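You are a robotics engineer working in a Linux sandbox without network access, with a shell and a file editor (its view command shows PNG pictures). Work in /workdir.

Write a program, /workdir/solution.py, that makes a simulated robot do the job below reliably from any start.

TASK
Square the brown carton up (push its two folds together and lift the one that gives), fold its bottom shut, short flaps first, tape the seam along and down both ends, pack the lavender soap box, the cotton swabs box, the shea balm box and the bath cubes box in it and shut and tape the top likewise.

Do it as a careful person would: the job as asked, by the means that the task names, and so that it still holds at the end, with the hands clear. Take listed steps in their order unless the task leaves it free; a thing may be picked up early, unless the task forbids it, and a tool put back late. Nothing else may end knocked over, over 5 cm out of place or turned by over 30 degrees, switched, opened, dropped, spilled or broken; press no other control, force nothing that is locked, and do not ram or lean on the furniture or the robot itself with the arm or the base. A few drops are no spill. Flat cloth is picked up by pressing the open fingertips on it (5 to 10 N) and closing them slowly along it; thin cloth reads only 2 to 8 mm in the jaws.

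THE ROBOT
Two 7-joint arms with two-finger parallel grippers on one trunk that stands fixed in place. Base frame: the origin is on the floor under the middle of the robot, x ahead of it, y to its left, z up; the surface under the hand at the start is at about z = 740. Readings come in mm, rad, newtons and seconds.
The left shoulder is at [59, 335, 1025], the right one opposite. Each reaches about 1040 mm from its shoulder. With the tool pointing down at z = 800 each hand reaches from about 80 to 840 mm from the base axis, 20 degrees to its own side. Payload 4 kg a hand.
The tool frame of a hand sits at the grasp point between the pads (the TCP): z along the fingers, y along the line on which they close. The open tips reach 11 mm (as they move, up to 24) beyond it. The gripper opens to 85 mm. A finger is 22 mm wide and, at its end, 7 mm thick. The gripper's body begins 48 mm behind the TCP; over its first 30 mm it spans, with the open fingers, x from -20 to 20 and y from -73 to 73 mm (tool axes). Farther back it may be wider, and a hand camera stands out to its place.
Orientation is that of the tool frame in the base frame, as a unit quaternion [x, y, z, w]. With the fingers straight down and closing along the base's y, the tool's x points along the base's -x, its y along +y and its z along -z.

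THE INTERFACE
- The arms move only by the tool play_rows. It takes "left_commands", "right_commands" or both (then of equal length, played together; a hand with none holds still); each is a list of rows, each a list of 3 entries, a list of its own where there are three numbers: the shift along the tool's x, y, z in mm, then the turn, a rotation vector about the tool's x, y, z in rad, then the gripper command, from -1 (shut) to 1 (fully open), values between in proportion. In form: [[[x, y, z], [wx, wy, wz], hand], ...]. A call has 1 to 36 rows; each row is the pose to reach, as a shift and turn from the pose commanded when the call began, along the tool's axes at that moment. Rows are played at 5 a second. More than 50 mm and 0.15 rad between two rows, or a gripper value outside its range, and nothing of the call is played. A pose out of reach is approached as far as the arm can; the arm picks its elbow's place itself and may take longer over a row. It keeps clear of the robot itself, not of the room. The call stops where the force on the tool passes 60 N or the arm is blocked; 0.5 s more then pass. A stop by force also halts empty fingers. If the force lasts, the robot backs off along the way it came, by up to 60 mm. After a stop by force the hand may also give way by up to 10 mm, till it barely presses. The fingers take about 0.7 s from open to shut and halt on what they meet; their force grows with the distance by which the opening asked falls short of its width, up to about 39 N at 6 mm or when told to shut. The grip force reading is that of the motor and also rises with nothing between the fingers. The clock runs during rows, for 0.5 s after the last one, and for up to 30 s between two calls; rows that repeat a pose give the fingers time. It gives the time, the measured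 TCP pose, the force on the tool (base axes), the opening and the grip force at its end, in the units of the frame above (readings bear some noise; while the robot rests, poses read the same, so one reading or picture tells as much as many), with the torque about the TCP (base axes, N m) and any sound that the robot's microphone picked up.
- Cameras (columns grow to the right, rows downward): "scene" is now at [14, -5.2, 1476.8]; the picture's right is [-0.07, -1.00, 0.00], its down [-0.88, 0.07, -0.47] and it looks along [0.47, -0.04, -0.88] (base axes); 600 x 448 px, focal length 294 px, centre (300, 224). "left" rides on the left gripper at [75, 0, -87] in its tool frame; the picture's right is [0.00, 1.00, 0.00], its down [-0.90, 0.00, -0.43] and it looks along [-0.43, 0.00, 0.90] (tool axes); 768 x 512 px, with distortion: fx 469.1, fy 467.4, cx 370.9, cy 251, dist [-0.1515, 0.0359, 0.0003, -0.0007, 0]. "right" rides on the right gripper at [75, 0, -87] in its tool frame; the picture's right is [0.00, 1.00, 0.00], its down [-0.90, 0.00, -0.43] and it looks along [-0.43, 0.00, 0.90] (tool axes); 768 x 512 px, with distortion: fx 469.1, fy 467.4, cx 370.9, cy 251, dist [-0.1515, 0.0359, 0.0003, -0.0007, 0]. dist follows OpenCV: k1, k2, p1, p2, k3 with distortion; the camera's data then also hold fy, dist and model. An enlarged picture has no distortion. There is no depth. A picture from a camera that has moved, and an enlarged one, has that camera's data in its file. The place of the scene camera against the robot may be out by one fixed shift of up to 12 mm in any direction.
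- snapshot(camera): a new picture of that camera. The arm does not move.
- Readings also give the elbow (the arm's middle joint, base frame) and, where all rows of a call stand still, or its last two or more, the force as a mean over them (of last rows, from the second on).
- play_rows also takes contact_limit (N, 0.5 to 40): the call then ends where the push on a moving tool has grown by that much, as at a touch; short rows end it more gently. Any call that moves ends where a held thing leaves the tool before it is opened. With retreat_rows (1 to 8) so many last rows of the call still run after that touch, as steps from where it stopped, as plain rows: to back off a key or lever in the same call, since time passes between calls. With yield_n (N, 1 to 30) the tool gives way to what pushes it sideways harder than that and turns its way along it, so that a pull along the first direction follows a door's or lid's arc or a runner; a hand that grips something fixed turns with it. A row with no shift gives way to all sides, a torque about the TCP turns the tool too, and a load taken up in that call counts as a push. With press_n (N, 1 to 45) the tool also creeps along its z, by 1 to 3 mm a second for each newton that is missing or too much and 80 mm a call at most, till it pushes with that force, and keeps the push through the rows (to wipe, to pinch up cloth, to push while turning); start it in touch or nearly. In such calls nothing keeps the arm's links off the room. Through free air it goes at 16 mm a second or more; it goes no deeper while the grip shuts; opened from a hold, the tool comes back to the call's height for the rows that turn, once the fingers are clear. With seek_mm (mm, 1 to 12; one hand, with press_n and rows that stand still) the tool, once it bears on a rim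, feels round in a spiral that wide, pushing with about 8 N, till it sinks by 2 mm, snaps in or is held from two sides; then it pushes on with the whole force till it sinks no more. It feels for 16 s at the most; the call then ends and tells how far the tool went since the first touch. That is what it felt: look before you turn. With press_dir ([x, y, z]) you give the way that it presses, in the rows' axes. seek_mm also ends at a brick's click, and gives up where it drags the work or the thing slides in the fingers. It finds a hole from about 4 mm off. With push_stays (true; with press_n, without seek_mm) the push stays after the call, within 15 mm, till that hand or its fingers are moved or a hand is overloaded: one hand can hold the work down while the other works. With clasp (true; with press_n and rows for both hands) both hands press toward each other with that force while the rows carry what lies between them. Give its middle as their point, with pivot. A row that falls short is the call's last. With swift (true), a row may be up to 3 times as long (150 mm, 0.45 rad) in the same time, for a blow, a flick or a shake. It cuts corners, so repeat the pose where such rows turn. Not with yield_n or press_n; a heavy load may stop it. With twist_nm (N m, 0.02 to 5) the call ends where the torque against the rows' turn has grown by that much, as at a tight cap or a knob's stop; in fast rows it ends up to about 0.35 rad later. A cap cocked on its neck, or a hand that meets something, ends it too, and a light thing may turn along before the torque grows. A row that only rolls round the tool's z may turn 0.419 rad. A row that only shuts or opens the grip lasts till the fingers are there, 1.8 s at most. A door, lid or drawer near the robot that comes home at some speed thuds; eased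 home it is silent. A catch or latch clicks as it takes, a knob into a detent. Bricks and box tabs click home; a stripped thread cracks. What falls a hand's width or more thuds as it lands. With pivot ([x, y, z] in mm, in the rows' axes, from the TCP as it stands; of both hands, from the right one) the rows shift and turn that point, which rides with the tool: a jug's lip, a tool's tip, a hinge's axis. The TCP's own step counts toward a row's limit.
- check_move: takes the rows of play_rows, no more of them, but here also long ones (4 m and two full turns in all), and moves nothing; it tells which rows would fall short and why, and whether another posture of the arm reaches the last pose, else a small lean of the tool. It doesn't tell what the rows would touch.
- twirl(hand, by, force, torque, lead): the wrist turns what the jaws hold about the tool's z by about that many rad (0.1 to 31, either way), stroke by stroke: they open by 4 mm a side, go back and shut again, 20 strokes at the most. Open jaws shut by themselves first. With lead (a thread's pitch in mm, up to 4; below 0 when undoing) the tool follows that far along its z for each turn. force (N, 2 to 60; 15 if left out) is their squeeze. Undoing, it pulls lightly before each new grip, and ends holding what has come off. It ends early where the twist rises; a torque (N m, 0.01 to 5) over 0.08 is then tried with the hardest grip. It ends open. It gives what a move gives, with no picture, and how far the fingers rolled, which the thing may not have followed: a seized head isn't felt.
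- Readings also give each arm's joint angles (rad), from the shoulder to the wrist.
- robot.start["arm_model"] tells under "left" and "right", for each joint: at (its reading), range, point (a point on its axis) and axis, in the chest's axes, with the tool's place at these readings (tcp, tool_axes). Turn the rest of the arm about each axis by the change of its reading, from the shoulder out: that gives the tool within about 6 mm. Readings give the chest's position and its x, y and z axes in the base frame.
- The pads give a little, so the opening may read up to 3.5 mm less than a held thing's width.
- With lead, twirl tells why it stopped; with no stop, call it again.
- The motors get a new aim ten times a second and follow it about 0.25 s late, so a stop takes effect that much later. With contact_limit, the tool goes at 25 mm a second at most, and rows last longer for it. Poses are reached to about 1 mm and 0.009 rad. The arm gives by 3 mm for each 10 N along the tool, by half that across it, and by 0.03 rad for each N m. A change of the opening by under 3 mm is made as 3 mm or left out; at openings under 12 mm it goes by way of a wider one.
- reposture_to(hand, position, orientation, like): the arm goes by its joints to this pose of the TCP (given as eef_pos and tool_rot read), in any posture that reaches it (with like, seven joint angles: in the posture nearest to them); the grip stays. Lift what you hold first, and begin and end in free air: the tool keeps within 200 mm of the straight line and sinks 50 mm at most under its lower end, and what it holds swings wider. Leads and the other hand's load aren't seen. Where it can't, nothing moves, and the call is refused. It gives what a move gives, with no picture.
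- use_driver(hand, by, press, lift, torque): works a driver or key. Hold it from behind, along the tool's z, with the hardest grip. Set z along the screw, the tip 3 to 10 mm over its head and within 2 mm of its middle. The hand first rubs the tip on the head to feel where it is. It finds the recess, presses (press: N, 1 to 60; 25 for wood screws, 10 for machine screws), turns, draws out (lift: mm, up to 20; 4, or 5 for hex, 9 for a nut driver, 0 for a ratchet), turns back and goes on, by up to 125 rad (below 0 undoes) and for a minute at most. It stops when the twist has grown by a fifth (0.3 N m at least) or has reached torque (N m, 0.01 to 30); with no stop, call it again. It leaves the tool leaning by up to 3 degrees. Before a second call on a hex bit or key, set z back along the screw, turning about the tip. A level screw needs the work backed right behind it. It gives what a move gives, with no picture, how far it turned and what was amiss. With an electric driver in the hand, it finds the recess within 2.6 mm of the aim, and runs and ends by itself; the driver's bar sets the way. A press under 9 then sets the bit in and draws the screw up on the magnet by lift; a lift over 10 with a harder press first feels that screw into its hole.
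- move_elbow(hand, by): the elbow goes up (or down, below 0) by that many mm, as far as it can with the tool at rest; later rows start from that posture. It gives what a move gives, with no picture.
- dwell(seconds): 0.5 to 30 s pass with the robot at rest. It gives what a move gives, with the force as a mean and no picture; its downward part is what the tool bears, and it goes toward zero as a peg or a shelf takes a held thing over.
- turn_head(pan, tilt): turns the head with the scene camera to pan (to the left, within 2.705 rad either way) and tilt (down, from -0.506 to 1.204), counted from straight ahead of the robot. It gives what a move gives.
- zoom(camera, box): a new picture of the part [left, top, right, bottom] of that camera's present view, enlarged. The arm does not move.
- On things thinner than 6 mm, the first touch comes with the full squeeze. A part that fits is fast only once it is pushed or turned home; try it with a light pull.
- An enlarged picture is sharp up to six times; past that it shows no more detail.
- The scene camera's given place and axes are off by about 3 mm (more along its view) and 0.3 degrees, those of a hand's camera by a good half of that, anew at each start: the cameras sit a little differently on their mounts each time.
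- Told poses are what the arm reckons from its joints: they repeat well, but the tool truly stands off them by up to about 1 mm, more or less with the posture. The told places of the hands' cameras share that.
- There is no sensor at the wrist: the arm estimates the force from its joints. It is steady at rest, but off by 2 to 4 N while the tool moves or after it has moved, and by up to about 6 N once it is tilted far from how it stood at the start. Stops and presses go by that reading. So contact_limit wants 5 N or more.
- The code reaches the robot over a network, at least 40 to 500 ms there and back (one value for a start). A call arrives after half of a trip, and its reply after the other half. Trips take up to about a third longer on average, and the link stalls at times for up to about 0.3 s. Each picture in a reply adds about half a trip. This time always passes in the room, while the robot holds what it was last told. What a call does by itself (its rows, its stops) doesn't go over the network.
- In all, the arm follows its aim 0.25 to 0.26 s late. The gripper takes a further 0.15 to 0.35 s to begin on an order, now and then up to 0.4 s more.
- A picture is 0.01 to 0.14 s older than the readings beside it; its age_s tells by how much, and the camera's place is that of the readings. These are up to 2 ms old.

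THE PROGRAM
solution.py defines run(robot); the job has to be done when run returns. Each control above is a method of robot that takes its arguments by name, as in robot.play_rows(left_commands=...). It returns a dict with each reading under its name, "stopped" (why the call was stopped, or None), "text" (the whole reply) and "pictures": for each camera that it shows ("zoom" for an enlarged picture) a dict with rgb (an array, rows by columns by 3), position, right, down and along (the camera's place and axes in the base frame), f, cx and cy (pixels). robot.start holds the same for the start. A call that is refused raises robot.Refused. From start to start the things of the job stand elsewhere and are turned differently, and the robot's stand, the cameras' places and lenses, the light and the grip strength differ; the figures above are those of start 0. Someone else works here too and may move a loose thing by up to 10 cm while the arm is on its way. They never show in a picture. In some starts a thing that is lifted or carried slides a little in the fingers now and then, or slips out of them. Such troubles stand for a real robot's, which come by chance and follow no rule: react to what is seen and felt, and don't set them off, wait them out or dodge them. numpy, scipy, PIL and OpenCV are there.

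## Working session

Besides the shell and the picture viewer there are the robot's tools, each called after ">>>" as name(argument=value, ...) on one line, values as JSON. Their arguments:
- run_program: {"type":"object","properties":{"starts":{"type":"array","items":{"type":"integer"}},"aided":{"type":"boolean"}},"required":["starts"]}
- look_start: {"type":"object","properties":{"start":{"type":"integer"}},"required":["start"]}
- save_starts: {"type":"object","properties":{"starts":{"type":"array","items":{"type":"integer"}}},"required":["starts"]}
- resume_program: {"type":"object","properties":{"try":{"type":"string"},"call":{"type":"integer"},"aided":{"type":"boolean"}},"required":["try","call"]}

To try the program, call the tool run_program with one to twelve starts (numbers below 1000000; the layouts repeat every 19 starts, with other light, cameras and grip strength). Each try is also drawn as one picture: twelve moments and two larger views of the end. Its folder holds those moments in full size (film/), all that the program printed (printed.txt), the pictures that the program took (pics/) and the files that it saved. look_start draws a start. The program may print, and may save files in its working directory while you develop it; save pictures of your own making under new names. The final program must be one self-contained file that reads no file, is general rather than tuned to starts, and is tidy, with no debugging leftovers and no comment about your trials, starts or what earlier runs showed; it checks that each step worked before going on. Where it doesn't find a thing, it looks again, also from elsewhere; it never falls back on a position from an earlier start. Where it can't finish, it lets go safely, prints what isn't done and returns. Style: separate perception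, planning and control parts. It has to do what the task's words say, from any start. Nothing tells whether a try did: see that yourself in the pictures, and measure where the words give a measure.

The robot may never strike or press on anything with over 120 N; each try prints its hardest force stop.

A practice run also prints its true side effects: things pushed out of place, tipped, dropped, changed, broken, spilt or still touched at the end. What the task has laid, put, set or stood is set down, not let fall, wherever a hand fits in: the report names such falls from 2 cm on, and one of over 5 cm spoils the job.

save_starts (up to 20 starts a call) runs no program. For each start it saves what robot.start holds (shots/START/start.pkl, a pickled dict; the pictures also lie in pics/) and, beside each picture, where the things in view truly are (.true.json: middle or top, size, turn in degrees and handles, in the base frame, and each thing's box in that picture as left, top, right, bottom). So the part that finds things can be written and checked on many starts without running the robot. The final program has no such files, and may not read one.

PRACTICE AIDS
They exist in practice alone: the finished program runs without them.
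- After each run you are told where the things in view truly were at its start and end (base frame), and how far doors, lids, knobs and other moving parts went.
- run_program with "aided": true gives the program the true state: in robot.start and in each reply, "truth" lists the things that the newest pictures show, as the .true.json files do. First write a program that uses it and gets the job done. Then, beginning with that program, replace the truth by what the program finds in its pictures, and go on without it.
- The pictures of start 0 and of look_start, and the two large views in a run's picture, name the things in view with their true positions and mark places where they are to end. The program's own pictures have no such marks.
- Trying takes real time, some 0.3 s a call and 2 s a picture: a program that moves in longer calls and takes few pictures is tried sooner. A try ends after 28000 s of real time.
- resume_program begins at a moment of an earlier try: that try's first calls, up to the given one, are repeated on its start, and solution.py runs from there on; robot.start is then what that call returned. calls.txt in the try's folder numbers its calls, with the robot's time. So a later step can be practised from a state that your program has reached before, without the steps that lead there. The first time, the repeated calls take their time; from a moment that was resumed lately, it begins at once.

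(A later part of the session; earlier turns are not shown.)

>>> run_program(starts=[300,301,302,303,304,305,306,307,308,309,310,311], aided=false)

```text
start 300: the program ran to its end; ended at 873 s after 363 calls; force stops 0; side effects: none; picture: runs/063_start300/film.png
truly, at the start (base frame, mm): brown carton middle [479.0, -196.0, 742.0], turned -69.0 degrees; lavender soap box middle [633.0, 250.0, 761.0], turned -164.0 degrees; brown carton inside top [437.0, -213.0, 818.0], turned -69.0 degrees; cotton swabs box middle [582.0, 101.0, 764.0], turned -164.0 degrees; shea balm box middle [547.0, 226.0, 764.0], turned -164.0 degrees; bath cubes box middle [668.0, 125.0, 762.0], turned -164.0 degrees; brown carton left wall middle [466.0, -164.0, 748.0], turned to 2.0 degrees (shut 90.0, open 0.0); grey goods tray middle [607.0, 175.0, 746.0], turned -164.0 degrees; brown carton back wall middle [533.0, -336.0, 751.0], turned to 178.0 degrees (shut 90.0, open 0.0); brown carton left bottom flap middle [387.0, -194.0, 748.0], turned to 0.0 degrees (shut 90.0, open 0.0); brown carton left top flap middle [545.0, -133.0, 748.0], turned to 0.0 degrees (shut 90.0, open 0.0); brown carton front bottom flap middle [396.0, -229.0, 742.0], turned to 0.0 degrees (shut 90.0, open 0.0); brown carton front top flap middle [561.0, -164.0, 742.0], turned to 0.0 degrees (shut 90.0, open 0.0); brown carton back bottom flap middle [450.0, -368.0, 751.0], turned to 0.0 degrees (shut 90.0, open 0.0); brown carton back top flap middle [616.0, -304.0, 751.0], turned to 0.0 degrees (shut 90.0, open 0.0); carton leaflet middle [818.0, -245.0, 873.0], turned -90.0 degrees
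truly, at the end (base frame, mm): brown carton middle [510.0, -169.0, 792.0], turned -140.0 degrees; red tape gun middle [503.0, -545.0, 769.0], turned -20.0 degrees; grey goods tray middle [607.0, 175.0, 746.0], turned -164.0 degrees; brown carton right top flap middle [405.0, -157.0, 839.0], turned to 89.7 degrees (shut 90.0, open 0.0); brown carton right wall middle [375.0, -182.0, 792.0], turned to 90.0 degrees (shut 90.0, open 0.0); brown carton front top flap middle [486.0, -139.0, 843.0], turned to 90.0 degrees (shut 90.0, open 0.0)
truly, parts that move: brown carton left wall turns from 90 (shut) to 0 (open) degrees: 2 at the start, 2 to 135 on the way, 90 at the end; brown carton back wall turns from 90 (shut) to 0 (open) degrees: 178 at the start, 45 to 178 on the way, 90 at the end; brown carton left bottom flap turns from 90 (shut) to 0 (open) degrees: 0 at the start, 0 to 91.8 on the way, 89.7 at the end; brown carton left top flap turns from 90 (shut) to 0 (open) degrees: 0 at the start, 0 to 90.2 on the way, 89.7 at the end; brown carton front bottom flap turns from 90 (shut) to 0 (open) degrees: 0 at the start, 0 to 90.1 on the way, 90 at the end; brown carton front top flap turns from 90 (shut) to 0 (open) degrees: 0 at the start, -0.9 to 90 on the way, 90 at the end; brown carton back bottom flap turns from 90 (shut) to 0 (open) degrees: 0 at the start, -0.1 to 90.2 on the way, 90 at the end; brown carton back top flap turns from 90 (shut) to 0 (open) degrees: 0 at the start, 0 to 90 on the way, 90 at the end
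Could not pack the cotton swabs box at attempt 1: the left hand has lost its hold.
The carton is packed, shut and taped.

start 301: the program ran to its end; ended at 833 s after 364 calls; force stops 0; side effects: none; picture: runs/063_start301/film.png
truly, at the start (base frame, mm): brown carton middle [404.0, -85.0, 742.0], turned -92.0 degrees; lavender soap box middle [358.0, 231.0, 761.0], turned -79.0 degrees; brown carton inside top [359.0, -83.0, 818.0], turned -92.0 degrees; cotton swabs box middle [504.0, 169.0, 764.0], turned -79.0 degrees; shea balm box middle [376.0, 143.0, 764.0], turned -79.0 degrees; bath cubes box middle [486.0, 257.0, 762.0], turned -79.0 degrees; brown carton back top flap middle [488.0, -237.0, 751.0], turned to 0.0 degrees (shut 90.0, open 0.0); brown carton front top flap middle [493.0, -88.0, 742.0], turned to 0.0 degrees (shut 90.0, open 0.0); brown carton left top flap middle [490.0, -52.0, 748.0], turned to 0.0 degrees (shut 90.0, open 0.0); brown carton back wall middle [399.0, -234.0, 751.0], turned to 178.0 degrees (shut 90.0, open 0.0); brown carton left wall middle [405.0, -50.0, 748.0], turned to 2.0 degrees (shut 90.0, open 0.0); grey goods tray middle [431.0, 200.0, 746.0], turned -79.0 degrees; carton leaflet middle [789.0, -207.0, 873.0], turned -106.0 degrees; brown carton back bottom flap middle [310.0, -232.0, 751.0], turned to 0.0 degrees (shut 90.0, open 0.0); brown carton front bottom flap middle [315.0, -82.0, 742.0], turned to 0.0 degrees (shut 90.0, open 0.0); brown carton left bottom flap middle [320.0, -47.0, 748.0], turned to 0.0 degrees (shut 90.0, open 0.0)
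truly, at the end (base frame, mm): brown carton middle [520.0, -156.0, 792.0], turned -140.0 degrees; red tape gun middle [441.0, -466.0, 769.0], turned 16.0 degrees; grey goods tray middle [431.0, 200.0, 746.0], turned -79.0 degrees; brown carton right top flap middle [414.0, -146.0, 839.0], turned to 89.7 degrees (shut 90.0, open 0.0); brown carton right wall middle [385.0, -170.0, 792.0], turned to 89.8 degrees (shut 90.0, open 0.0); brown carton front top flap middle [495.0, -127.0, 843.0], turned to 89.9 degrees (shut 90.0, open 0.0); brown carton left top flap middle [526.0, -50.0, 839.0], turned to 89.7 degrees (shut 90.0, open 0.0); brown carton left wall middle [555.0, -25.0, 792.0], turned to 89.8 degrees (shut 90.0, open 0.0)
truly, parts that move: brown carton back top flap turns from 90 (shut) to 0 (open) degrees: 0 at the start, 0 to 90 on the way, 90 at the end; brown carton front top flap turns from 90 (shut) to 0 (open) degrees: 0 at the start, -0.5 to 90 on the way, 89.9 at the end; brown carton left top flap turns from 90 (shut) to 0 (open) degrees: 0 at the start, 0 to 89.8 on the way, 89.7 at the end; brown carton back wall turns from 90 (shut) to 0 (open) degrees: 178 at the start, 45 to 178 on the way, 90.2 at the end; brown carton left wall turns from 90 (shut) to 0 (open) degrees: 2 at the start, 2 to 135 on the way, 89.8 at the end; brown carton back bottom flap turns from 90 (shut) to 0 (open) degrees: 0 at the start, -0.1 to 90 on the way, 90 at the end; brown carton front bottom flap turns from 90 (shut) to 0 (open) degrees: 0 at the start, 0 to 90.2 on the way, 90 at the end; brown carton left bottom flap turns from 90 (shut) to 0 (open) degrees: 0 at the start, 0 to 91.6 on the way, 89.7 at the end
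Could not pack the bath cubes box at attempt 1: the bath cubes box was moved.
The carton is packed, shut and taped.

start 302: the program ran to its end; ended at 873 s after 343 calls; force stops 0; side effects: none; picture: runs/063_start302/film.png
truly, at the start (base frame, mm): brown carton middle [482.0, -231.0, 742.0], turned -73.0 degrees; lavender soap box middle [557.0, 128.0, 761.0], turned 149.0 degrees; brown carton inside top [439.0, -245.0, 818.0], turned -73.0 degrees; cotton swabs box middle [414.0, 62.0, 764.0], turned 149.0 degrees; shea balm box middle [480.0, 173.0, 764.0], turned 149.0 degrees; bath cubes box middle [491.0, 16.0, 762.0], turned 149.0 degrees; brown carton back wall middle [527.0, -374.0, 751.0], turned to 178.0 degrees (shut 90.0, open 0.0); grey goods tray middle [486.0, 95.0, 746.0], turned 149.0 degrees; brown carton back bottom flap middle [442.0, -401.0, 751.0], turned to 0.0 degrees (shut 90.0, open 0.0); brown carton back top flap middle [611.0, -348.0, 751.0], turned to 0.0 degrees (shut 90.0, open 0.0); brown carton front bottom flap middle [397.0, -258.0, 742.0], turned to 0.0 degrees (shut 90.0, open 0.0); brown carton left wall middle [471.0, -198.0, 748.0], turned to 2.0 degrees (shut 90.0, open 0.0); brown carton left bottom flap middle [390.0, -223.0, 748.0], turned to 0.0 degrees (shut 90.0, open 0.0); brown carton front top flap middle [566.0, -205.0, 742.0], turned to 0.0 degrees (shut 90.0, open 0.0); brown carton left top flap middle [552.0, -172.0, 748.0], turned to 0.0 degrees (shut 90.0, open 0.0); red tape gun middle [485.0, -652.0, 769.0], turned -15.0 degrees
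truly, at the end (base frame, mm): brown carton middle [469.0, -249.0, 792.0], turned -129.0 degrees; red tape gun middle [482.0, -655.0, 769.0], turned -16.0 degrees; brown carton right top flap middle [363.0, -257.0, 839.0], turned to 89.7 degrees (shut 90.0, open 0.0); brown carton right wall middle [339.0, -286.0, 792.0], turned to 89.9 degrees (shut 90.0, open 0.0); brown carton front top flap middle [440.0, -224.0, 843.0], turned to 90.0 degrees (shut 90.0, open 0.0); grey goods tray middle [486.0, 95.0, 746.0], turned 149.0 degrees; brown carton back top flap middle [380.0, -175.0, 843.0], turned to 90.0 degrees (shut 90.0, open 0.0); brown carton left top flap middle [456.0, -143.0, 839.0], turned to 89.7 degrees (shut 90.0, open 0.0); brown carton back wall middle [350.0, -151.0, 792.0], turned to 90.1 degrees (shut 90.0, open 0.0)
truly, parts that move: brown carton back wall turns from 90 (shut) to 0 (open) degrees: 178 at the start, 45 to 178 on the way, 90.1 at the end; brown carton back bottom flap turns from 90 (shut) to 0 (open) degrees: 0 at the start, 0 to 90 on the way, 90 at the end; brown carton back top flap turns from 90 (shut) to 0 (open) degrees: 0 at the start, -0.6 to 90 on the way, 90 at the end; brown carton front bottom flap turns from 90 (shut) to 0 (open) degrees: 0 at the start, 0 to 90 on the way, 90 at the end; brown carton left wall turns from 90 (shut) to 0 (open) degrees: 2 at the start, 2 to 135 on the way, 89.9 at the end; brown carton left bottom flap turns from 90 (shut) to 0 (open) degrees: 0 at the start, 0 to 92 on the way, 89.7 at the end; brown carton front top flap turns from 90 (shut) to 0 (open) degrees: 0 at the start, -0.5 to 90 on the way, 90 at the end; brown carton left top flap turns from 90 (shut) to 0 (open) degrees: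 0 at the start, 0 to 90.1 on the way, 89.7 at the end
The carton is packed, shut and taped.

start 303: the program ran to its end; ended at 878 s after 364 calls; force stops 0; side effects: none; picture: runs/063_start303/film.png
truly, at the start (base frame, mm): brown carton middle [476.0, -121.0, 742.0], turned -83.0 degrees; lavender soap box middle [624.0, 176.0, 761.0], turned 95.0 degrees; brown carton inside top [432.0, -126.0, 818.0], turned -83.0 degrees; cotton swabs box middle [486.0, 254.0, 764.0], turned 95.0 degrees; shea balm box middle [616.0, 266.0, 764.0], turned 95.0 degrees; bath cubes box middle [494.0, 165.0, 762.0], turned 95.0 degrees; brown carton left top flap middle [557.0, -76.0, 748.0], turned to 0.0 degrees (shut 90.0, open 0.0); brown carton front top flap middle [565.0, -111.0, 742.0], turned to 0.0 degrees (shut 90.0, open 0.0); brown carton left wall middle [472.0, -86.0, 748.0], turned to 2.0 degrees (shut 90.0, open 0.0); brown carton back top flap middle [582.0, -260.0, 751.0], turned to 0.0 degrees (shut 90.0, open 0.0); brown carton back wall middle [493.0, -270.0, 751.0], turned to 178.0 degrees (shut 90.0, open 0.0); brown carton left bottom flap middle [388.0, -95.0, 748.0], turned to 0.0 degrees (shut 90.0, open 0.0); brown carton front bottom flap middle [388.0, -131.0, 742.0], turned to 0.0 degrees (shut 90.0, open 0.0); brown carton back bottom flap middle [405.0, -280.0, 751.0], turned to 0.0 degrees (shut 90.0, open 0.0); carton leaflet middle [769.0, -220.0, 873.0], turned -86.0 degrees; grey goods tray middle [555.0, 215.0, 746.0], turned 95.0 degrees
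truly, at the end (base frame, mm): brown carton middle [510.0, -168.0, 792.0], turned -140.0 degrees; red tape gun middle [449.0, -443.0, 769.0], turned -7.0 degrees; grey goods tray middle [555.0, 215.0, 746.0], turned 95.0 degrees; brown carton right top flap middle [405.0, -157.0, 839.0], turned to 89.7 degrees (shut 90.0, open 0.0); brown carton right wall middle [375.0, -181.0, 792.0], turned to 89.8 degrees (shut 90.0, open 0.0); brown carton front top flap middle [486.0, -139.0, 843.0], turned to 90.0 degrees (shut 90.0, open 0.0); brown carton left top flap middle [517.0, -62.0, 839.0], turned to 89.7 degrees (shut 90.0, open 0.0)
truly, parts that move: brown carton left top flap turns from 90 (shut) to 0 (open) degrees: 0 at the start, 0 to 89.8 on the way, 89.7 at the end; brown carton front top flap turns from 90 (shut) to 0 (open) degrees: 0 at the start, 0 to 90 on the way, 90 at the end; brown carton left wall turns from 90 (shut) to 0 (open) degrees: 2 at the start, 2 to 135 on the way, 89.8 at the end; brown carton back top flap turns from 90 (shut) to 0 (open) degrees: 0 at the start, -0.4 to 90 on the way, 90 at the end; brown carton back wall turns from 90 (shut) to 0 (open) degrees: 178 at the start, 45 to 178 on the way, 90.2 at the end; brown carton left bottom flap turns from 90 (shut) to 0 (open) degrees: 0 at the start, 0 to 92.1 on the way, 89.7 at the end; brown carton front bottom flap turns from 90 (shut) to 0 (open) degrees: 0 at the start, 0 to 90.3 on the way, 90 at the end; brown carton back bottom flap turns from 90 (shut) to 0 (open) degrees: 0 at the start, 0 to 90.2 on the way, 90 at the end
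Could not pack the shea balm box at attempt 1: the left hand has lost its hold.
The carton is packed, shut and taped.

start 304: the program ran to its end; ended at 890 s after 346 calls; force stops 0; side effects: none; picture: runs/063_start304/film.png
truly, at the start (base frame, mm): brown carton middle [529.0, -145.0, 742.0], turned -95.0 degrees; lavender soap box middle [592.0, 80.0, 761.0], turned 34.0 degrees; brown carton inside top [485.0, -140.0, 818.0], turned -95.0 degrees; cotton swabs box middle [592.0, 238.0, 764.0], turned 34.0 degrees; shea balm box middle [666.0, 131.0, 764.0], turned 34.0 degrees; bath cubes box middle [518.0, 187.0, 762.0], turned 34.0 degrees; brown carton left wall middle [532.0, -110.0, 748.0], turned to 2.0 degrees (shut 90.0, open 0.0); brown carton back wall middle [515.0, -294.0, 751.0], turned to 178.0 degrees (shut 90.0, open 0.0); brown carton front bottom flap middle [440.0, -136.0, 742.0], turned to 0.0 degrees (shut 90.0, open 0.0); brown carton left bottom flap middle [448.0, -102.0, 748.0], turned to 0.0 degrees (shut 90.0, open 0.0); brown carton back bottom flap middle [426.0, -285.0, 751.0], turned to 0.0 degrees (shut 90.0, open 0.0); brown carton front top flap middle [617.0, -153.0, 742.0], turned to 0.0 degrees (shut 90.0, open 0.0); brown carton left top flap middle [617.0, -118.0, 748.0], turned to 0.0 degrees (shut 90.0, open 0.0); brown carton back top flap middle [603.0, -302.0, 751.0], turned to 0.0 degrees (shut 90.0, open 0.0); grey goods tray middle [592.0, 159.0, 746.0], turned 34.0 degrees; carton leaflet middle [877.0, -250.0, 873.0], turned -92.0 degrees
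truly, at the end (base frame, mm): brown carton middle [532.0, -166.0, 792.0], turned -139.0 degrees; red tape gun middle [544.0, -559.0, 769.0], turned -2.0 degrees; grey goods tray middle [592.0, 159.0, 746.0], turned 34.0 degrees; brown carton right top flap middle [426.0, -156.0, 839.0], turned to 89.7 degrees (shut 90.0, open 0.0); brown carton right wall middle [396.0, -181.0, 792.0], turned to 89.7 degrees (shut 90.0, open 0.0); brown carton front top flap middle [507.0, -137.0, 843.0], turned to 90.0 degrees (shut 90.0, open 0.0)
truly, parts that move: brown carton left wall turns from 90 (shut) to 0 (open) degrees: 2 at the start, 2 to 135 on the way, 89.7 at the end; brown carton back wall turns from 90 (shut) to 0 (open) degrees: 178 at the start, 45 to 178 on the way, 90.3 at the end; brown carton front bottom flap turns from 90 (shut) to 0 (open) degrees: 0 at the start, 0 to 90.2 on the way, 90 at the end; brown carton left bottom flap turns from 90 (shut) to 0 (open) degrees: 0 at the start, 0 to 91.8 on the way, 89.7 at the end; brown carton back bottom flap turns from 90 (shut) to 0 (open) degrees: 0 at the start, 0 to 90.1 on the way, 90 at the end; brown carton front top flap turns from 90 (shut) to 0 (open) degrees: 0 at the start, -0.1 to 90 on the way, 90 at the end; brown carton left top flap turns from 90 (shut) to 0 (open) degrees: 0 at the start, 0 to 90.6 on the way, 89.7 at the end; brown carton back top flap turns from 90 (shut) to 0 (open) degrees: 0 at the start, -0.3 to 90 on the way, 90 at the end
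The carton is packed, shut and taped.

start 305: the program ran to its end; ended at 862 s after 365 calls; force stops 0; side effects: none; picture: runs/063_start305/film.png
truly, at the start (base frame, mm): brown carton middle [463.0, -148.0, 742.0], turned -121.0 degrees; lavender soap box middle [372.0, 165.0, 761.0], turned -30.0 degrees; brown carton inside top [425.0, -125.0, 818.0], turned -121.0 degrees; cotton swabs box middle [515.0, 232.0, 764.0], turned -30.0 degrees; shea balm box middle [450.0, 120.0, 764.0], turned -30.0 degrees; bath cubes box middle [438.0, 277.0, 762.0], turned -30.0 degrees; brown carton left top flap middle [554.0, -162.0, 748.0], turned to 0.0 degrees (shut 90.0, open 0.0); brown carton left wall middle [481.0, -118.0, 748.0], turned to 2.0 degrees (shut 90.0, open 0.0); brown carton front top flap middle [539.0, -194.0, 742.0], turned to 0.0 degrees (shut 90.0, open 0.0); brown carton left bottom flap middle [409.0, -74.0, 748.0], turned to 0.0 degrees (shut 90.0, open 0.0); brown carton front bottom flap middle [387.0, -102.0, 742.0], turned to 0.0 degrees (shut 90.0, open 0.0); brown carton back top flap middle [461.0, -322.0, 751.0], turned to 0.0 degrees (shut 90.0, open 0.0); brown carton back wall middle [385.0, -276.0, 751.0], turned to 178.0 degrees (shut 90.0, open 0.0); carton leaflet middle [808.0, -184.0, 873.0], turned -72.0 degrees; brown carton back bottom flap middle [309.0, -230.0, 751.0], turned to 0.0 degrees (shut 90.0, open 0.0); grey goods tray middle [444.0, 199.0, 746.0], turned -30.0 degrees
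truly, at the end (base frame, mm): brown carton middle [511.0, -177.0, 792.0], turned -140.0 degrees; red tape gun middle [444.0, -490.0, 769.0], turned -26.0 degrees; grey goods tray middle [444.0, 199.0, 746.0], turned -30.0 degrees; brown carton right top flap middle [405.0, -165.0, 839.0], turned to 89.7 degrees (shut 90.0, open 0.0); brown carton right wall middle [376.0, -190.0, 792.0], turned to 90.0 degrees (shut 90.0, open 0.0); brown carton front top flap middle [486.0, -148.0, 843.0], turned to 89.8 degrees (shut 90.0, open 0.0)
truly, parts that move: brown carton left top flap turns from 90 (shut) to 0 (open) degrees: 0 at the start, 0 to 90.3 on the way, 89.7 at the end; brown carton left wall turns from 90 (shut) to 0 (open) degrees: 2 at the start, 2 to 135 on the way, 90 at the end; brown carton front top flap turns from 90 (shut) to 0 (open) degrees: 0 at the start, -0.2 to 89.9 on the way, 89.8 at the end; brown carton left bottom flap turns from 90 (shut) to 0 (open) degrees: 0 at the start, 0 to 92.1 on the way, 89.7 at the end; brown carton front bottom flap turns from 90 (shut) to 0 (open) degrees: 0 at the start, 0 to 90.3 on the way, 90 at the end; brown carton back top flap turns from 90 (shut) to 0 (open) degrees: 0 at the start, -0.2 to 90 on the way, 90 at the end; brown carton back wall turns from 90 (shut) to 0 (open) degrees: 178 at the start, 45 to 178 on the way, 90 at the end; brown carton back bottom flap turns from 90 (shut) to 0 (open) degrees: 0 at the start, -0.3 to 90.2 on the way, 90 at the end
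Could not pack the cotton swabs box at attempt 1: something is in the way of the cotton swabs box.
The carton is packed, shut and taped.

start 306: the program ran to its end; ended at 809 s after 350 calls; force stops 0; side effects: none; picture: runs/063_start306/film.png
truly, at the start (base frame, mm): brown carton middle [411.0, -220.0, 742.0], turned -121.0 degrees; lavender soap box middle [515.0, 145.0, 761.0], turned 74.0 degrees; brown carton inside top [373.0, -197.0, 818.0], turned -121.0 degrees; cotton swabs box middle [415.0, 268.0, 764.0], turned 74.0 degrees; shea balm box middle [540.0, 232.0, 764.0], turned 74.0 degrees; bath cubes box middle [390.0, 181.0, 762.0], turned 74.0 degrees; brown carton left top flap middle [502.0, -233.0, 748.0], turned to 0.0 degrees (shut 90.0, open 0.0); brown carton front top flap middle [487.0, -265.0, 742.0], turned to 0.0 degrees (shut 90.0, open 0.0); brown carton left wall middle [429.0, -189.0, 748.0], turned to 2.0 degrees (shut 90.0, open 0.0); carton leaflet middle [737.0, -225.0, 873.0], turned -103.0 degrees; brown carton back top flap middle [411.0, -394.0, 751.0], turned to 0.0 degrees (shut 90.0, open 0.0); brown carton back wall middle [335.0, -349.0, 751.0], turned to 178.0 degrees (shut 90.0, open 0.0); grey goods tray middle [465.0, 207.0, 746.0], turned 74.0 degrees; brown carton left bottom flap middle [356.0, -146.0, 748.0], turned to 0.0 degrees (shut 90.0, open 0.0); brown carton front bottom flap middle [334.0, -175.0, 742.0], turned to 0.0 degrees (shut 90.0, open 0.0); brown carton back bottom flap middle [258.0, -304.0, 751.0], turned to 0.0 degrees (shut 90.0, open 0.0)
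truly, at the end (base frame, mm): brown carton middle [511.0, -168.0, 792.0], turned -140.0 degrees; red tape gun middle [399.0, -570.0, 769.0], turned -20.0 degrees; grey goods tray middle [465.0, 207.0, 746.0], turned 74.0 degrees; brown carton right top flap middle [405.0, -156.0, 839.0], turned to 89.7 degrees (shut 90.0, open 0.0); brown carton right wall middle [376.0, -181.0, 792.0], turned to 89.9 degrees (shut 90.0, open 0.0); brown carton front top flap middle [486.0, -138.0, 843.0], turned to 90.0 degrees (shut 90.0, open 0.0)
truly, parts that move: brown carton left top flap turns from 90 (shut) to 0 (open) degrees: 0 at the start, 0 to 89.9 on the way, 89.7 at the end; brown carton front top flap turns from 90 (shut) to 0 (open) degrees: 0 at the start, -1.1 to 90 on the way, 90 at the end; brown carton left wall turns from 90 (shut) to 0 (open) degrees: 2 at the start, 2 to 135 on the way, 89.9 at the end; brown carton back top flap turns from 90 (shut) to 0 (open) degrees: 0 at the start, -0.1 to 90 on the way, 90 at the end; brown carton back wall turns from 90 (shut) to 0 (open) degrees: 178 at the start, 45 to 178 on the way, 90.1 at the end; brown carton left bottom flap turns from 90 (shut) to 0 (open) degrees: 0 at the start, 0 to 91.2 on the way, 89.7 at the end; brown carton front bottom flap turns from 90 (shut) to 0 (open) degrees: 0 at the start, 0 to 90.2 on the way, 90 at the end; brown carton back bottom flap turns from 90 (shut) to 0 (open) degrees: 0 at the start, -0.1 to 90.3 on the way, 90 at the end
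The carton is packed, shut and taped.

start 307: the program ran to its end; ended at 794 s after 346 calls; force stops 0; side effects: none; picture: runs/063_start307/film.png
truly, at the start (base frame, mm): brown carton middle [440.0, -125.0, 742.0], turned -90.0 degrees; lavender soap box middle [481.0, 181.0, 761.0], turned 29.0 degrees; brown carton inside top [395.0, -125.0, 818.0], turned -90.0 degrees; cotton swabs box middle [495.0, 339.0, 764.0], turned 29.0 degrees; shea balm box middle [559.0, 225.0, 764.0], turned 29.0 degrees; bath cubes box middle [417.0, 295.0, 762.0], turned 29.0 degrees; grey goods tray middle [488.0, 260.0, 746.0], turned 29.0 degrees; brown carton left wall middle [440.0, -90.0, 748.0], turned to 2.0 degrees (shut 90.0, open 0.0); brown carton left top flap middle [525.0, -90.0, 748.0], turned to 0.0 degrees (shut 90.0, open 0.0); brown carton left bottom flap middle [355.0, -90.0, 748.0], turned to 0.0 degrees (shut 90.0, open 0.0); brown carton front top flap middle [529.0, -125.0, 742.0], turned to 0.0 degrees (shut 90.0, open 0.0); brown carton front bottom flap middle [351.0, -125.0, 742.0], turned to 0.0 degrees (shut 90.0, open 0.0); brown carton back wall middle [440.0, -275.0, 751.0], turned to 178.0 degrees (shut 90.0, open 0.0); brown carton back top flap middle [529.0, -275.0, 751.0], turned to 0.0 degrees (shut 90.0, open 0.0); brown carton back bottom flap middle [351.0, -275.0, 751.0], turned to 0.0 degrees (shut 90.0, open 0.0); carton leaflet middle [770.0, -180.0, 873.0], turned -90.0 degrees
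truly, at the end (base frame, mm): brown carton middle [511.0, -177.0, 792.0], turned -140.0 degrees; red tape gun middle [458.0, -522.0, 769.0], turned -1.0 degrees; grey goods tray middle [488.0, 260.0, 746.0], turned 29.0 degrees; brown carton right top flap middle [405.0, -166.0, 839.0], turned to 89.7 degrees (shut 90.0, open 0.0); brown carton right wall middle [376.0, -190.0, 792.0], turned to 89.9 degrees (shut 90.0, open 0.0); brown carton front top flap middle [487.0, -148.0, 843.0], turned to 90.0 degrees (shut 90.0, open 0.0)
truly, parts that move: brown carton left wall turns from 90 (shut) to 0 (open) degrees: 2 at the start, 2 to 135 on the way, 89.9 at the end; brown carton left top flap turns from 90 (shut) to 0 (open) degrees: 0 at the start, 0 to 90.7 on the way, 89.7 at the end; brown carton left bottom flap turns from 90 (shut) to 0 (open) degrees: 0 at the start, 0 to 92.3 on the way, 89.7 at the end; brown carton front top flap turns from 90 (shut) to 0 (open) degrees: 0 at the start, -0.6 to 90 on the way, 90 at the end; brown carton front bottom flap turns from 90 (shut) to 0 (open) degrees: 0 at the start, 0 to 90.3 on the way, 90 at the end; brown carton back wall turns from 90 (shut) to 0 (open) degrees: 178 at the start, 45 to 178 on the way, 90.1 at the end; brown carton back top flap turns from 90 (shut) to 0 (open) degrees: 0 at the start, -0.1 to 90 on the way, 90 at the end; brown carton back bottom flap turns from 90 (shut) to 0 (open) degrees: 0 at the start, -0.2 to 90.3 on the way, 90 at the end
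The carton is packed, shut and taped.

start 308: the program ran to its end; ended at 983 s after 358 calls; force stops 0; side effects: none; picture: runs/063_start308/film.png
truly, at the start (base frame, mm): lavender soap box middle [507.0, 208.0, 761.0], turned 175.0 degrees; brown carton inside top [324.0, -202.0, 818.0], turned -61.0 degrees; cotton swabs box middle [405.0, 86.0, 764.0], turned 175.0 degrees; shea balm box middle [417.0, 216.0, 764.0], turned 175.0 degrees; bath cubes box middle [495.0, 78.0, 762.0], turned 175.0 degrees; grey goods tray middle [456.0, 147.0, 746.0], turned 175.0 degrees; brown carton back wall middle [435.0, -312.0, 751.0], turned to 178.0 degrees (shut 90.0, open 0.0); brown carton back top flap middle [513.0, -269.0, 751.0], turned to 0.0 degrees (shut 90.0, open 0.0); carton leaflet middle [694.0, -245.0, 873.0], turned -74.0 degrees; brown carton back bottom flap middle [358.0, -355.0, 751.0], turned to 0.0 degrees (shut 90.0, open 0.0); brown carton front top flap middle [441.0, -138.0, 742.0], turned to 0.0 degrees (shut 90.0, open 0.0); brown carton left top flap middle [420.0, -109.0, 748.0], turned to 0.0 degrees (shut 90.0, open 0.0); brown carton left wall middle [346.0, -150.0, 748.0], turned to 2.0 degrees (shut 90.0, open 0.0); brown carton front bottom flap middle [285.0, -224.0, 742.0], turned to 0.0 degrees (shut 90.0, open 0.0); brown carton left bottom flap middle [272.0, -191.0, 748.0], turned to 0.0 degrees (shut 90.0, open 0.0); red tape gun middle [394.0, -576.0, 769.0], turned 7.0 degrees
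truly, at the end (base frame, mm): brown carton middle [455.0, -203.0, 792.0], turned -125.0 degrees; red tape gun middle [393.0, -575.0, 769.0], turned 6.0 degrees; grey goods tray middle [456.0, 147.0, 746.0], turned 175.0 degrees; brown carton right top flap middle [349.0, -219.0, 839.0], turned to 89.7 degrees (shut 90.0, open 0.0); brown carton right wall middle [327.0, -250.0, 792.0], turned to 89.7 degrees (shut 90.0, open 0.0); brown carton front top flap middle [424.0, -181.0, 843.0], turned to 90.0 degrees (shut 90.0, open 0.0); carton leaflet middle [694.0, -245.0, 873.0], turned -74.0 degrees; brown carton back top flap middle [360.0, -137.0, 843.0], turned to 90.0 degrees (shut 90.0, open 0.0)
truly, parts that move: brown carton back wall turns from 90 (shut) to 0 (open) degrees: 178 at the start, 45 to 178 on the way, 90.3 at the end; brown carton back top flap turns from 90 (shut) to 0 (open) degrees: 0 at the start, -0.1 to 90.1 on the way, 90 at the end; brown carton back bottom flap turns from 90 (shut) to 0 (open) degrees: 0 at the start, -0.5 to 90.3 on the way, 90 at the end; brown carton front top flap turns from 90 (shut) to 0 (open) degrees: 0 at the start, -0.9 to 90.1 on the way, 90 at the end; brown carton left top flap turns from 90 (shut) to 0 (open) degrees: 0 at the start, 0 to 91.5 on the way, 89.7 at the end; brown carton left wall turns from 90 (shut) to 0 (open) degrees: 2 at the start, 2 to 135 on the way, 89.7 at the end; brown carton front bottom flap turns from 90 (shut) to 0 (open) degrees: 0 at the start, 0 to 90.3 on the way, 90 at the end; brown carton left bottom flap turns from 90 (shut) to 0 (open) degrees: 0 at the start, 0 to 93.1 on the way, 89.7 at the end
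The carton is packed, shut and taped.

start 309: the program ran to its end; ended at 854 s after 345 calls; force stops 0; side effects: none; picture: runs/063_start309/film.png
truly, at the start (base frame, mm): brown carton middle [545.0, -192.0, 742.0], turned -56.0 degrees; lavender soap box middle [535.0, 137.0, 761.0], turned -17.0 degrees; brown carton inside top [508.0, -217.0, 818.0], turned -56.0 degrees; cotton swabs box middle [659.0, 235.0, 764.0], turned -17.0 degrees; shea balm box middle [621.0, 110.0, 764.0], turned -17.0 degrees; bath cubes box middle [573.0, 261.0, 762.0], turned -17.0 degrees; grey goods tray middle [597.0, 186.0, 746.0], turned -17.0 degrees; brown carton left bottom flap middle [455.0, -210.0, 748.0], turned to 0.0 degrees (shut 90.0, open 0.0); brown carton front bottom flap middle [471.0, -241.0, 742.0], turned to 0.0 degrees (shut 90.0, open 0.0); brown carton back bottom flap middle [555.0, -366.0, 751.0], turned to 0.0 degrees (shut 90.0, open 0.0); brown carton left wall middle [526.0, -163.0, 748.0], turned to 2.0 degrees (shut 90.0, open 0.0); brown carton back wall middle [629.0, -316.0, 751.0], turned to 178.0 degrees (shut 90.0, open 0.0); brown carton left top flap middle [596.0, -115.0, 748.0], turned to 0.0 degrees (shut 90.0, open 0.0); brown carton front top flap middle [619.0, -142.0, 742.0], turned to 0.0 degrees (shut 90.0, open 0.0); brown carton back top flap middle [702.0, -267.0, 751.0], turned to 0.0 degrees (shut 90.0, open 0.0); red tape gun middle [551.0, -559.0, 769.0], turned 10.0 degrees
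truly, at the end (base frame, mm): brown carton middle [530.0, -188.0, 792.0], turned -140.0 degrees; red tape gun middle [551.0, -559.0, 769.0], turned 9.0 degrees; grey goods tray middle [597.0, 186.0, 746.0], turned -17.0 degrees; brown carton right top flap middle [425.0, -176.0, 839.0], turned to 89.7 degrees (shut 90.0, open 0.0); brown carton right wall middle [395.0, -201.0, 792.0], turned to 90.1 degrees (shut 90.0, open 0.0); brown carton front top flap middle [506.0, -159.0, 843.0], turned to 90.0 degrees (shut 90.0, open 0.0)
truly, parts that move: brown carton left bottom flap turns from 90 (shut) to 0 (open) degrees: 0 at the start, 0 to 92 on the way, 89.7 at the end; brown carton front bottom flap turns from 90 (shut) to 0 (open) degrees: 0 at the start, 0 to 90.1 on the way, 90 at the end; brown carton back bottom flap turns from 90 (shut) to 0 (open) degrees: 0 at the start, -0.2 to 90.1 on the way, 90 at the end; brown carton left wall turns from 90 (shut) to 0 (open) degrees: 2 at the start, 2 to 135 on the way, 90.1 at the end; brown carton back wall turns from 90 (shut) to 0 (open) degrees: 178 at the start, 45 to 178 on the way, 89.9 at the end; brown carton left top flap turns from 90 (shut) to 0 (open) degrees: 0 at the start, 0 to 90.5 on the way, 89.7 at the end; brown carton front top flap turns from 90 (shut) to 0 (open) degrees: 0 at the start, -0.2 to 90 on the way, 90 at the end; brown carton back top flap turns from 90 (shut) to 0 (open) degrees: 0 at the start, -0.2 to 90 on the way, 90 at the end
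The carton is packed, shut and taped.

start 310: the program ran to its end; ended at 941 s after 351 calls; force stops 0; side effects: none; picture: runs/063_start310/film.png
truly, at the start (base frame, mm): brown carton middle [450.0, -159.0, 742.0], turned -106.0 degrees; lavender soap box middle [594.0, 150.0, 761.0], turned 85.0 degrees; brown carton inside top [408.0, -146.0, 818.0], turned -106.0 degrees; cotton swabs box middle [472.0, 250.0, 764.0], turned 85.0 degrees; shea balm box middle [601.0, 240.0, 764.0], turned 85.0 degrees; bath cubes box middle [464.0, 161.0, 762.0], turned 85.0 degrees; grey goods tray middle [533.0, 200.0, 746.0], turned 85.0 degrees; brown carton back top flap middle [494.0, -328.0, 751.0], turned to 0.0 degrees (shut 90.0, open 0.0); brown carton back wall middle [408.0, -303.0, 751.0], turned to 178.0 degrees (shut 90.0, open 0.0); brown carton front top flap middle [536.0, -184.0, 742.0], turned to 0.0 degrees (shut 90.0, open 0.0); brown carton left top flap middle [542.0, -149.0, 748.0], turned to 0.0 degrees (shut 90.0, open 0.0); brown carton left wall middle [460.0, -125.0, 748.0], turned to 2.0 degrees (shut 90.0, open 0.0); brown carton back bottom flap middle [323.0, -278.0, 751.0], turned to 0.0 degrees (shut 90.0, open 0.0); brown carton front bottom flap middle [365.0, -134.0, 742.0], turned to 0.0 degrees (shut 90.0, open 0.0); brown carton left bottom flap middle [379.0, -101.0, 748.0], turned to 0.0 degrees (shut 90.0, open 0.0); carton leaflet middle [776.0, -245.0, 873.0], turned -101.0 degrees
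truly, at the end (base frame, mm): brown carton middle [508.0, -168.0, 792.0], turned -140.0 degrees; red tape gun middle [462.0, -602.0, 769.0], turned 2.0 degrees; grey goods tray middle [533.0, 200.0, 746.0], turned 85.0 degrees; brown carton right top flap middle [402.0, -157.0, 839.0], turned to 89.7 degrees (shut 90.0, open 0.0); brown carton right wall middle [373.0, -182.0, 792.0], turned to 89.8 degrees (shut 90.0, open 0.0); brown carton front top flap middle [483.0, -139.0, 843.0], turned to 90.0 degrees (shut 90.0, open 0.0); brown carton left top flap middle [515.0, -62.0, 839.0], turned to 89.7 degrees (shut 90.0, open 0.0)
truly, parts that move: brown carton back top flap turns from 90 (shut) to 0 (open) degrees: 0 at the start, -0.1 to 90 on the way, 90 at the end; brown carton back wall turns from 90 (shut) to 0 (open) degrees: 178 at the start, 45 to 178 on the way, 90.2 at the end; brown carton front top flap turns from 90 (shut) to 0 (open) degrees: 0 at the start, -0.3 to 90.1 on the way, 90 at the end; brown carton left top flap turns from 90 (shut) to 0 (open) degrees: 0 at the start, 0 to 90.2 on the way, 89.7 at the end; brown carton left wall turns from 90 (shut) to 0 (open) degrees: 2 at the start, 2 to 135 on the way, 89.8 at the end; brown carton back bottom flap turns from 90 (shut) to 0 (open) degrees: 0 at the start, 0 to 90.3 on the way, 90 at the end; brown carton front bottom flap turns from 90 (shut) to 0 (open) degrees: 0 at the start, 0 to 90.1 on the way, 90 at the end; brown carton left bottom flap turns from 90 (shut) to 0 (open) degrees: 0 at the start, 0 to 91.6 on the way, 89.7 at the end
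The carton is packed, shut and taped.

start 311: the program ran to its end; ended at 934 s after 356 calls; force stops 0; side effects: none; picture: runs/063_start311/film.png
truly, at the start (base frame, mm): lavender soap box middle [487.0, 176.0, 761.0], turned 64.0 degrees; brown carton inside top [328.0, -101.0, 818.0], turned -67.0 degrees; cotton swabs box middle [410.0, 315.0, 764.0], turned 64.0 degrees; shea balm box middle [526.0, 257.0, 764.0], turned 64.0 degrees; bath cubes box middle [370.0, 234.0, 762.0], turned 64.0 degrees; grey goods tray middle [448.0, 246.0, 746.0], turned 64.0 degrees; brown carton back top flap middle [509.0, -186.0, 751.0], turned to 0.0 degrees (shut 90.0, open 0.0); brown carton front top flap middle [450.0, -48.0, 742.0], turned to 0.0 degrees (shut 90.0, open 0.0); brown carton left top flap middle [433.0, -17.0, 748.0], turned to 0.0 degrees (shut 90.0, open 0.0); brown carton back wall middle [428.0, -221.0, 751.0], turned to 178.0 degrees (shut 90.0, open 0.0); brown carton left wall middle [355.0, -51.0, 748.0], turned to 2.0 degrees (shut 90.0, open 0.0); carton leaflet middle [684.0, -152.0, 873.0], turned -84.0 degrees; brown carton back bottom flap middle [346.0, -256.0, 751.0], turned to 0.0 degrees (shut 90.0, open 0.0); brown carton front bottom flap middle [287.0, -118.0, 742.0], turned to 0.0 degrees (shut 90.0, open 0.0); brown carton left bottom flap middle [277.0, -85.0, 748.0], turned to 0.0 degrees (shut 90.0, open 0.0)
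truly, at the end (base frame, mm): brown carton middle [443.0, -183.0, 792.0], turned -125.0 degrees; red tape gun middle [416.0, -503.0, 769.0], turned -16.0 degrees; grey goods tray middle [448.0, 246.0, 746.0], turned 64.0 degrees; brown carton right top flap middle [338.0, -200.0, 839.0], turned to 89.7 degrees (shut 90.0, open 0.0); brown carton right wall middle [316.0, -231.0, 792.0], turned to 89.8 degrees (shut 90.0, open 0.0); brown carton front top flap middle [412.0, -161.0, 843.0], turned to 90.0 degrees (shut 90.0, open 0.0)
truly, parts that move: brown carton back top flap turns from 90 (shut) to 0 (open) degrees: 0 at the start, -0.3 to 90 on the way, 90 at the end; brown carton front top flap turns from 90 (shut) to 0 (open) degrees: 0 at the start, -0.1 to 90 on the way, 90 at the end; brown carton left top flap turns from 90 (shut) to 0 (open) degrees: 0 at the start, 0 to 90.6 on the way, 89.7 at the end; brown carton back wall turns from 90 (shut) to 0 (open) degrees: 178 at the start, 45 to 178 on the way, 90.2 at the end; brown carton left wall turns from 90 (shut) to 0 (open) degrees: 2 at the start, 2 to 135 on the way, 89.8 at the end; brown carton back bottom flap turns from 90 (shut) to 0 (open) degrees: 0 at the start, -0.3 to 90.3 on the way, 90 at the end; brown carton front bottom flap turns from 90 (shut) to 0 (open) degrees: 0 at the start, 0 to 90.3 on the way, 90 at the end; brown carton left bottom flap turns from 90 (shut) to 0 (open) degrees: 0 at the start, 0 to 91.9 on the way, 89.7 at the end
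The carton is packed, shut and taped.
```

```bash
cd /workdir; md5sum solution.py; ls runs/063_start300 runs/063_start300/film; ls runs/063_start300/pics | wc -l; ls runs/063_start300/pics | tail -24 | tr '\n' ' '; tail -12 runs/063_start300/calls.txt | cut -c1-150; cat runs/063_start300/pics/$(ls runs/063_start300/pics | grep 'left.json' | tail -1) | head -c 700; echo; cat dev/m17.py
```

```text
8b4393671d4745ceb680cc03fa2f6bd9  solution.py
runs/063_start300:
calls.txt
film
film.png
pics
printed.txt
solution.py

runs/063_start300/film:
00_0s.png
01_26s.png
02_71s.png
03_103s.png
04_156s.png
05_200s.png
06_286s.png
07_357s.png
08_496s.png
09_615s.png
10_802s.png
11_873s.png
186
352_right.json 352_right.png 355_right.json 355_right.png 360_right.json 360_right.png 361_zoom.json 361_zoom.png 366_zoom.json 366_zoom.png 367_right.json 367_right.png 371_right.json 371_right.png 398_right.json 398_right.png 406_zoom.json 406_zoom.png 408_left.json 408_left.png 409_right.json 409_right.png 412_zoom.json 412_zoom.png 352 849.8 s play_rows
353 852.7 s play_rows
354 854.8 s play_rows
355 856.5 s play_rows
356 860.9 s play_rows
357 861.1 s zoom
358 865.7 s play_rows
359 865.9 s snapshot
360 866.5 s snapshot
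361 870.7 s play_rows
362 873.0 s play_rows
363 873.2 s zoom
{"position": [625.9, 28.3, 1014.1], "right": [0.6492, -0.7606, 0.0002], "down": [-0.6199, -0.529, 0.5796], "along": [-0.4407, -0.3764, -0.815], "f": 469.1, "cx": 370.9, "cy": 251.0, "fy": 467.4, "dist": [-0.1515, 0.0359, 0.0003, -0.0007, 0], "model": "radial", "age_s": 0.022}
exec(open('/workdir/dev/p.py').read())
def one(r):
    out=[]
    for s in shots(r):
        if s['tag'][0] not in('tape','untaped') or s['camera']=='scene': continue
        carton=thaw(s['tag'][1]); shape=thaw(s['tag'][2])
        if not isinstance(shape,Shape): shape=(INVERTED if shape>150 else UPRIGHT).shut()
        rim=shape.rim
        v=good_view(s); f,sh=fit_carton([v],carton,[shape],12,4); c=f.place; end=-1 if s['camera']=='left' else 1
        corner=c.at(end*OUT_LONG,0,rim+BOARD)
        def con(start,way):
            def mean(offset,sides=(-1,1)):
                offsets=np.outer(sides,TAPE_HALF+offset+np.arange(-3,4)).reshape(-1,1,1)
                P=start+np.arange(10)[:,None]*way+offsets*c.w
                return np.log(cv2.remap(v.rgb,np.float32(v.project(P)),None,cv2.INTER_LINEAR).mean((0,1))+8)
            return np.r_[mean(-8)-mean(8),mean(8)]
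        top=[con(corner-k*end*c.u,-end*c.u) for k in range(10,110,10)]
        wall=[con(corner-k*Z,-Z) for k in range(10,100,10)]
        T=rect(v,c.at(0,0,rim+BOARD),c.frame,0,-120 if end<0 else 0,0 if end<0 else 120,-50,50,k=2)
        W=rect(v,corner,np.column_stack([-Z,c.w,end*c.u]),0,0,100,-50,50,k=2)
        out.append((r,s['n'],s['camera'],np.array(top),np.array(wall),np.hstack([T,W])))
    return out
R=over('05[5689]_start*',one); pickle.dump(R,open('/tmp/tape.pkl','wb')); print(len(R))
```

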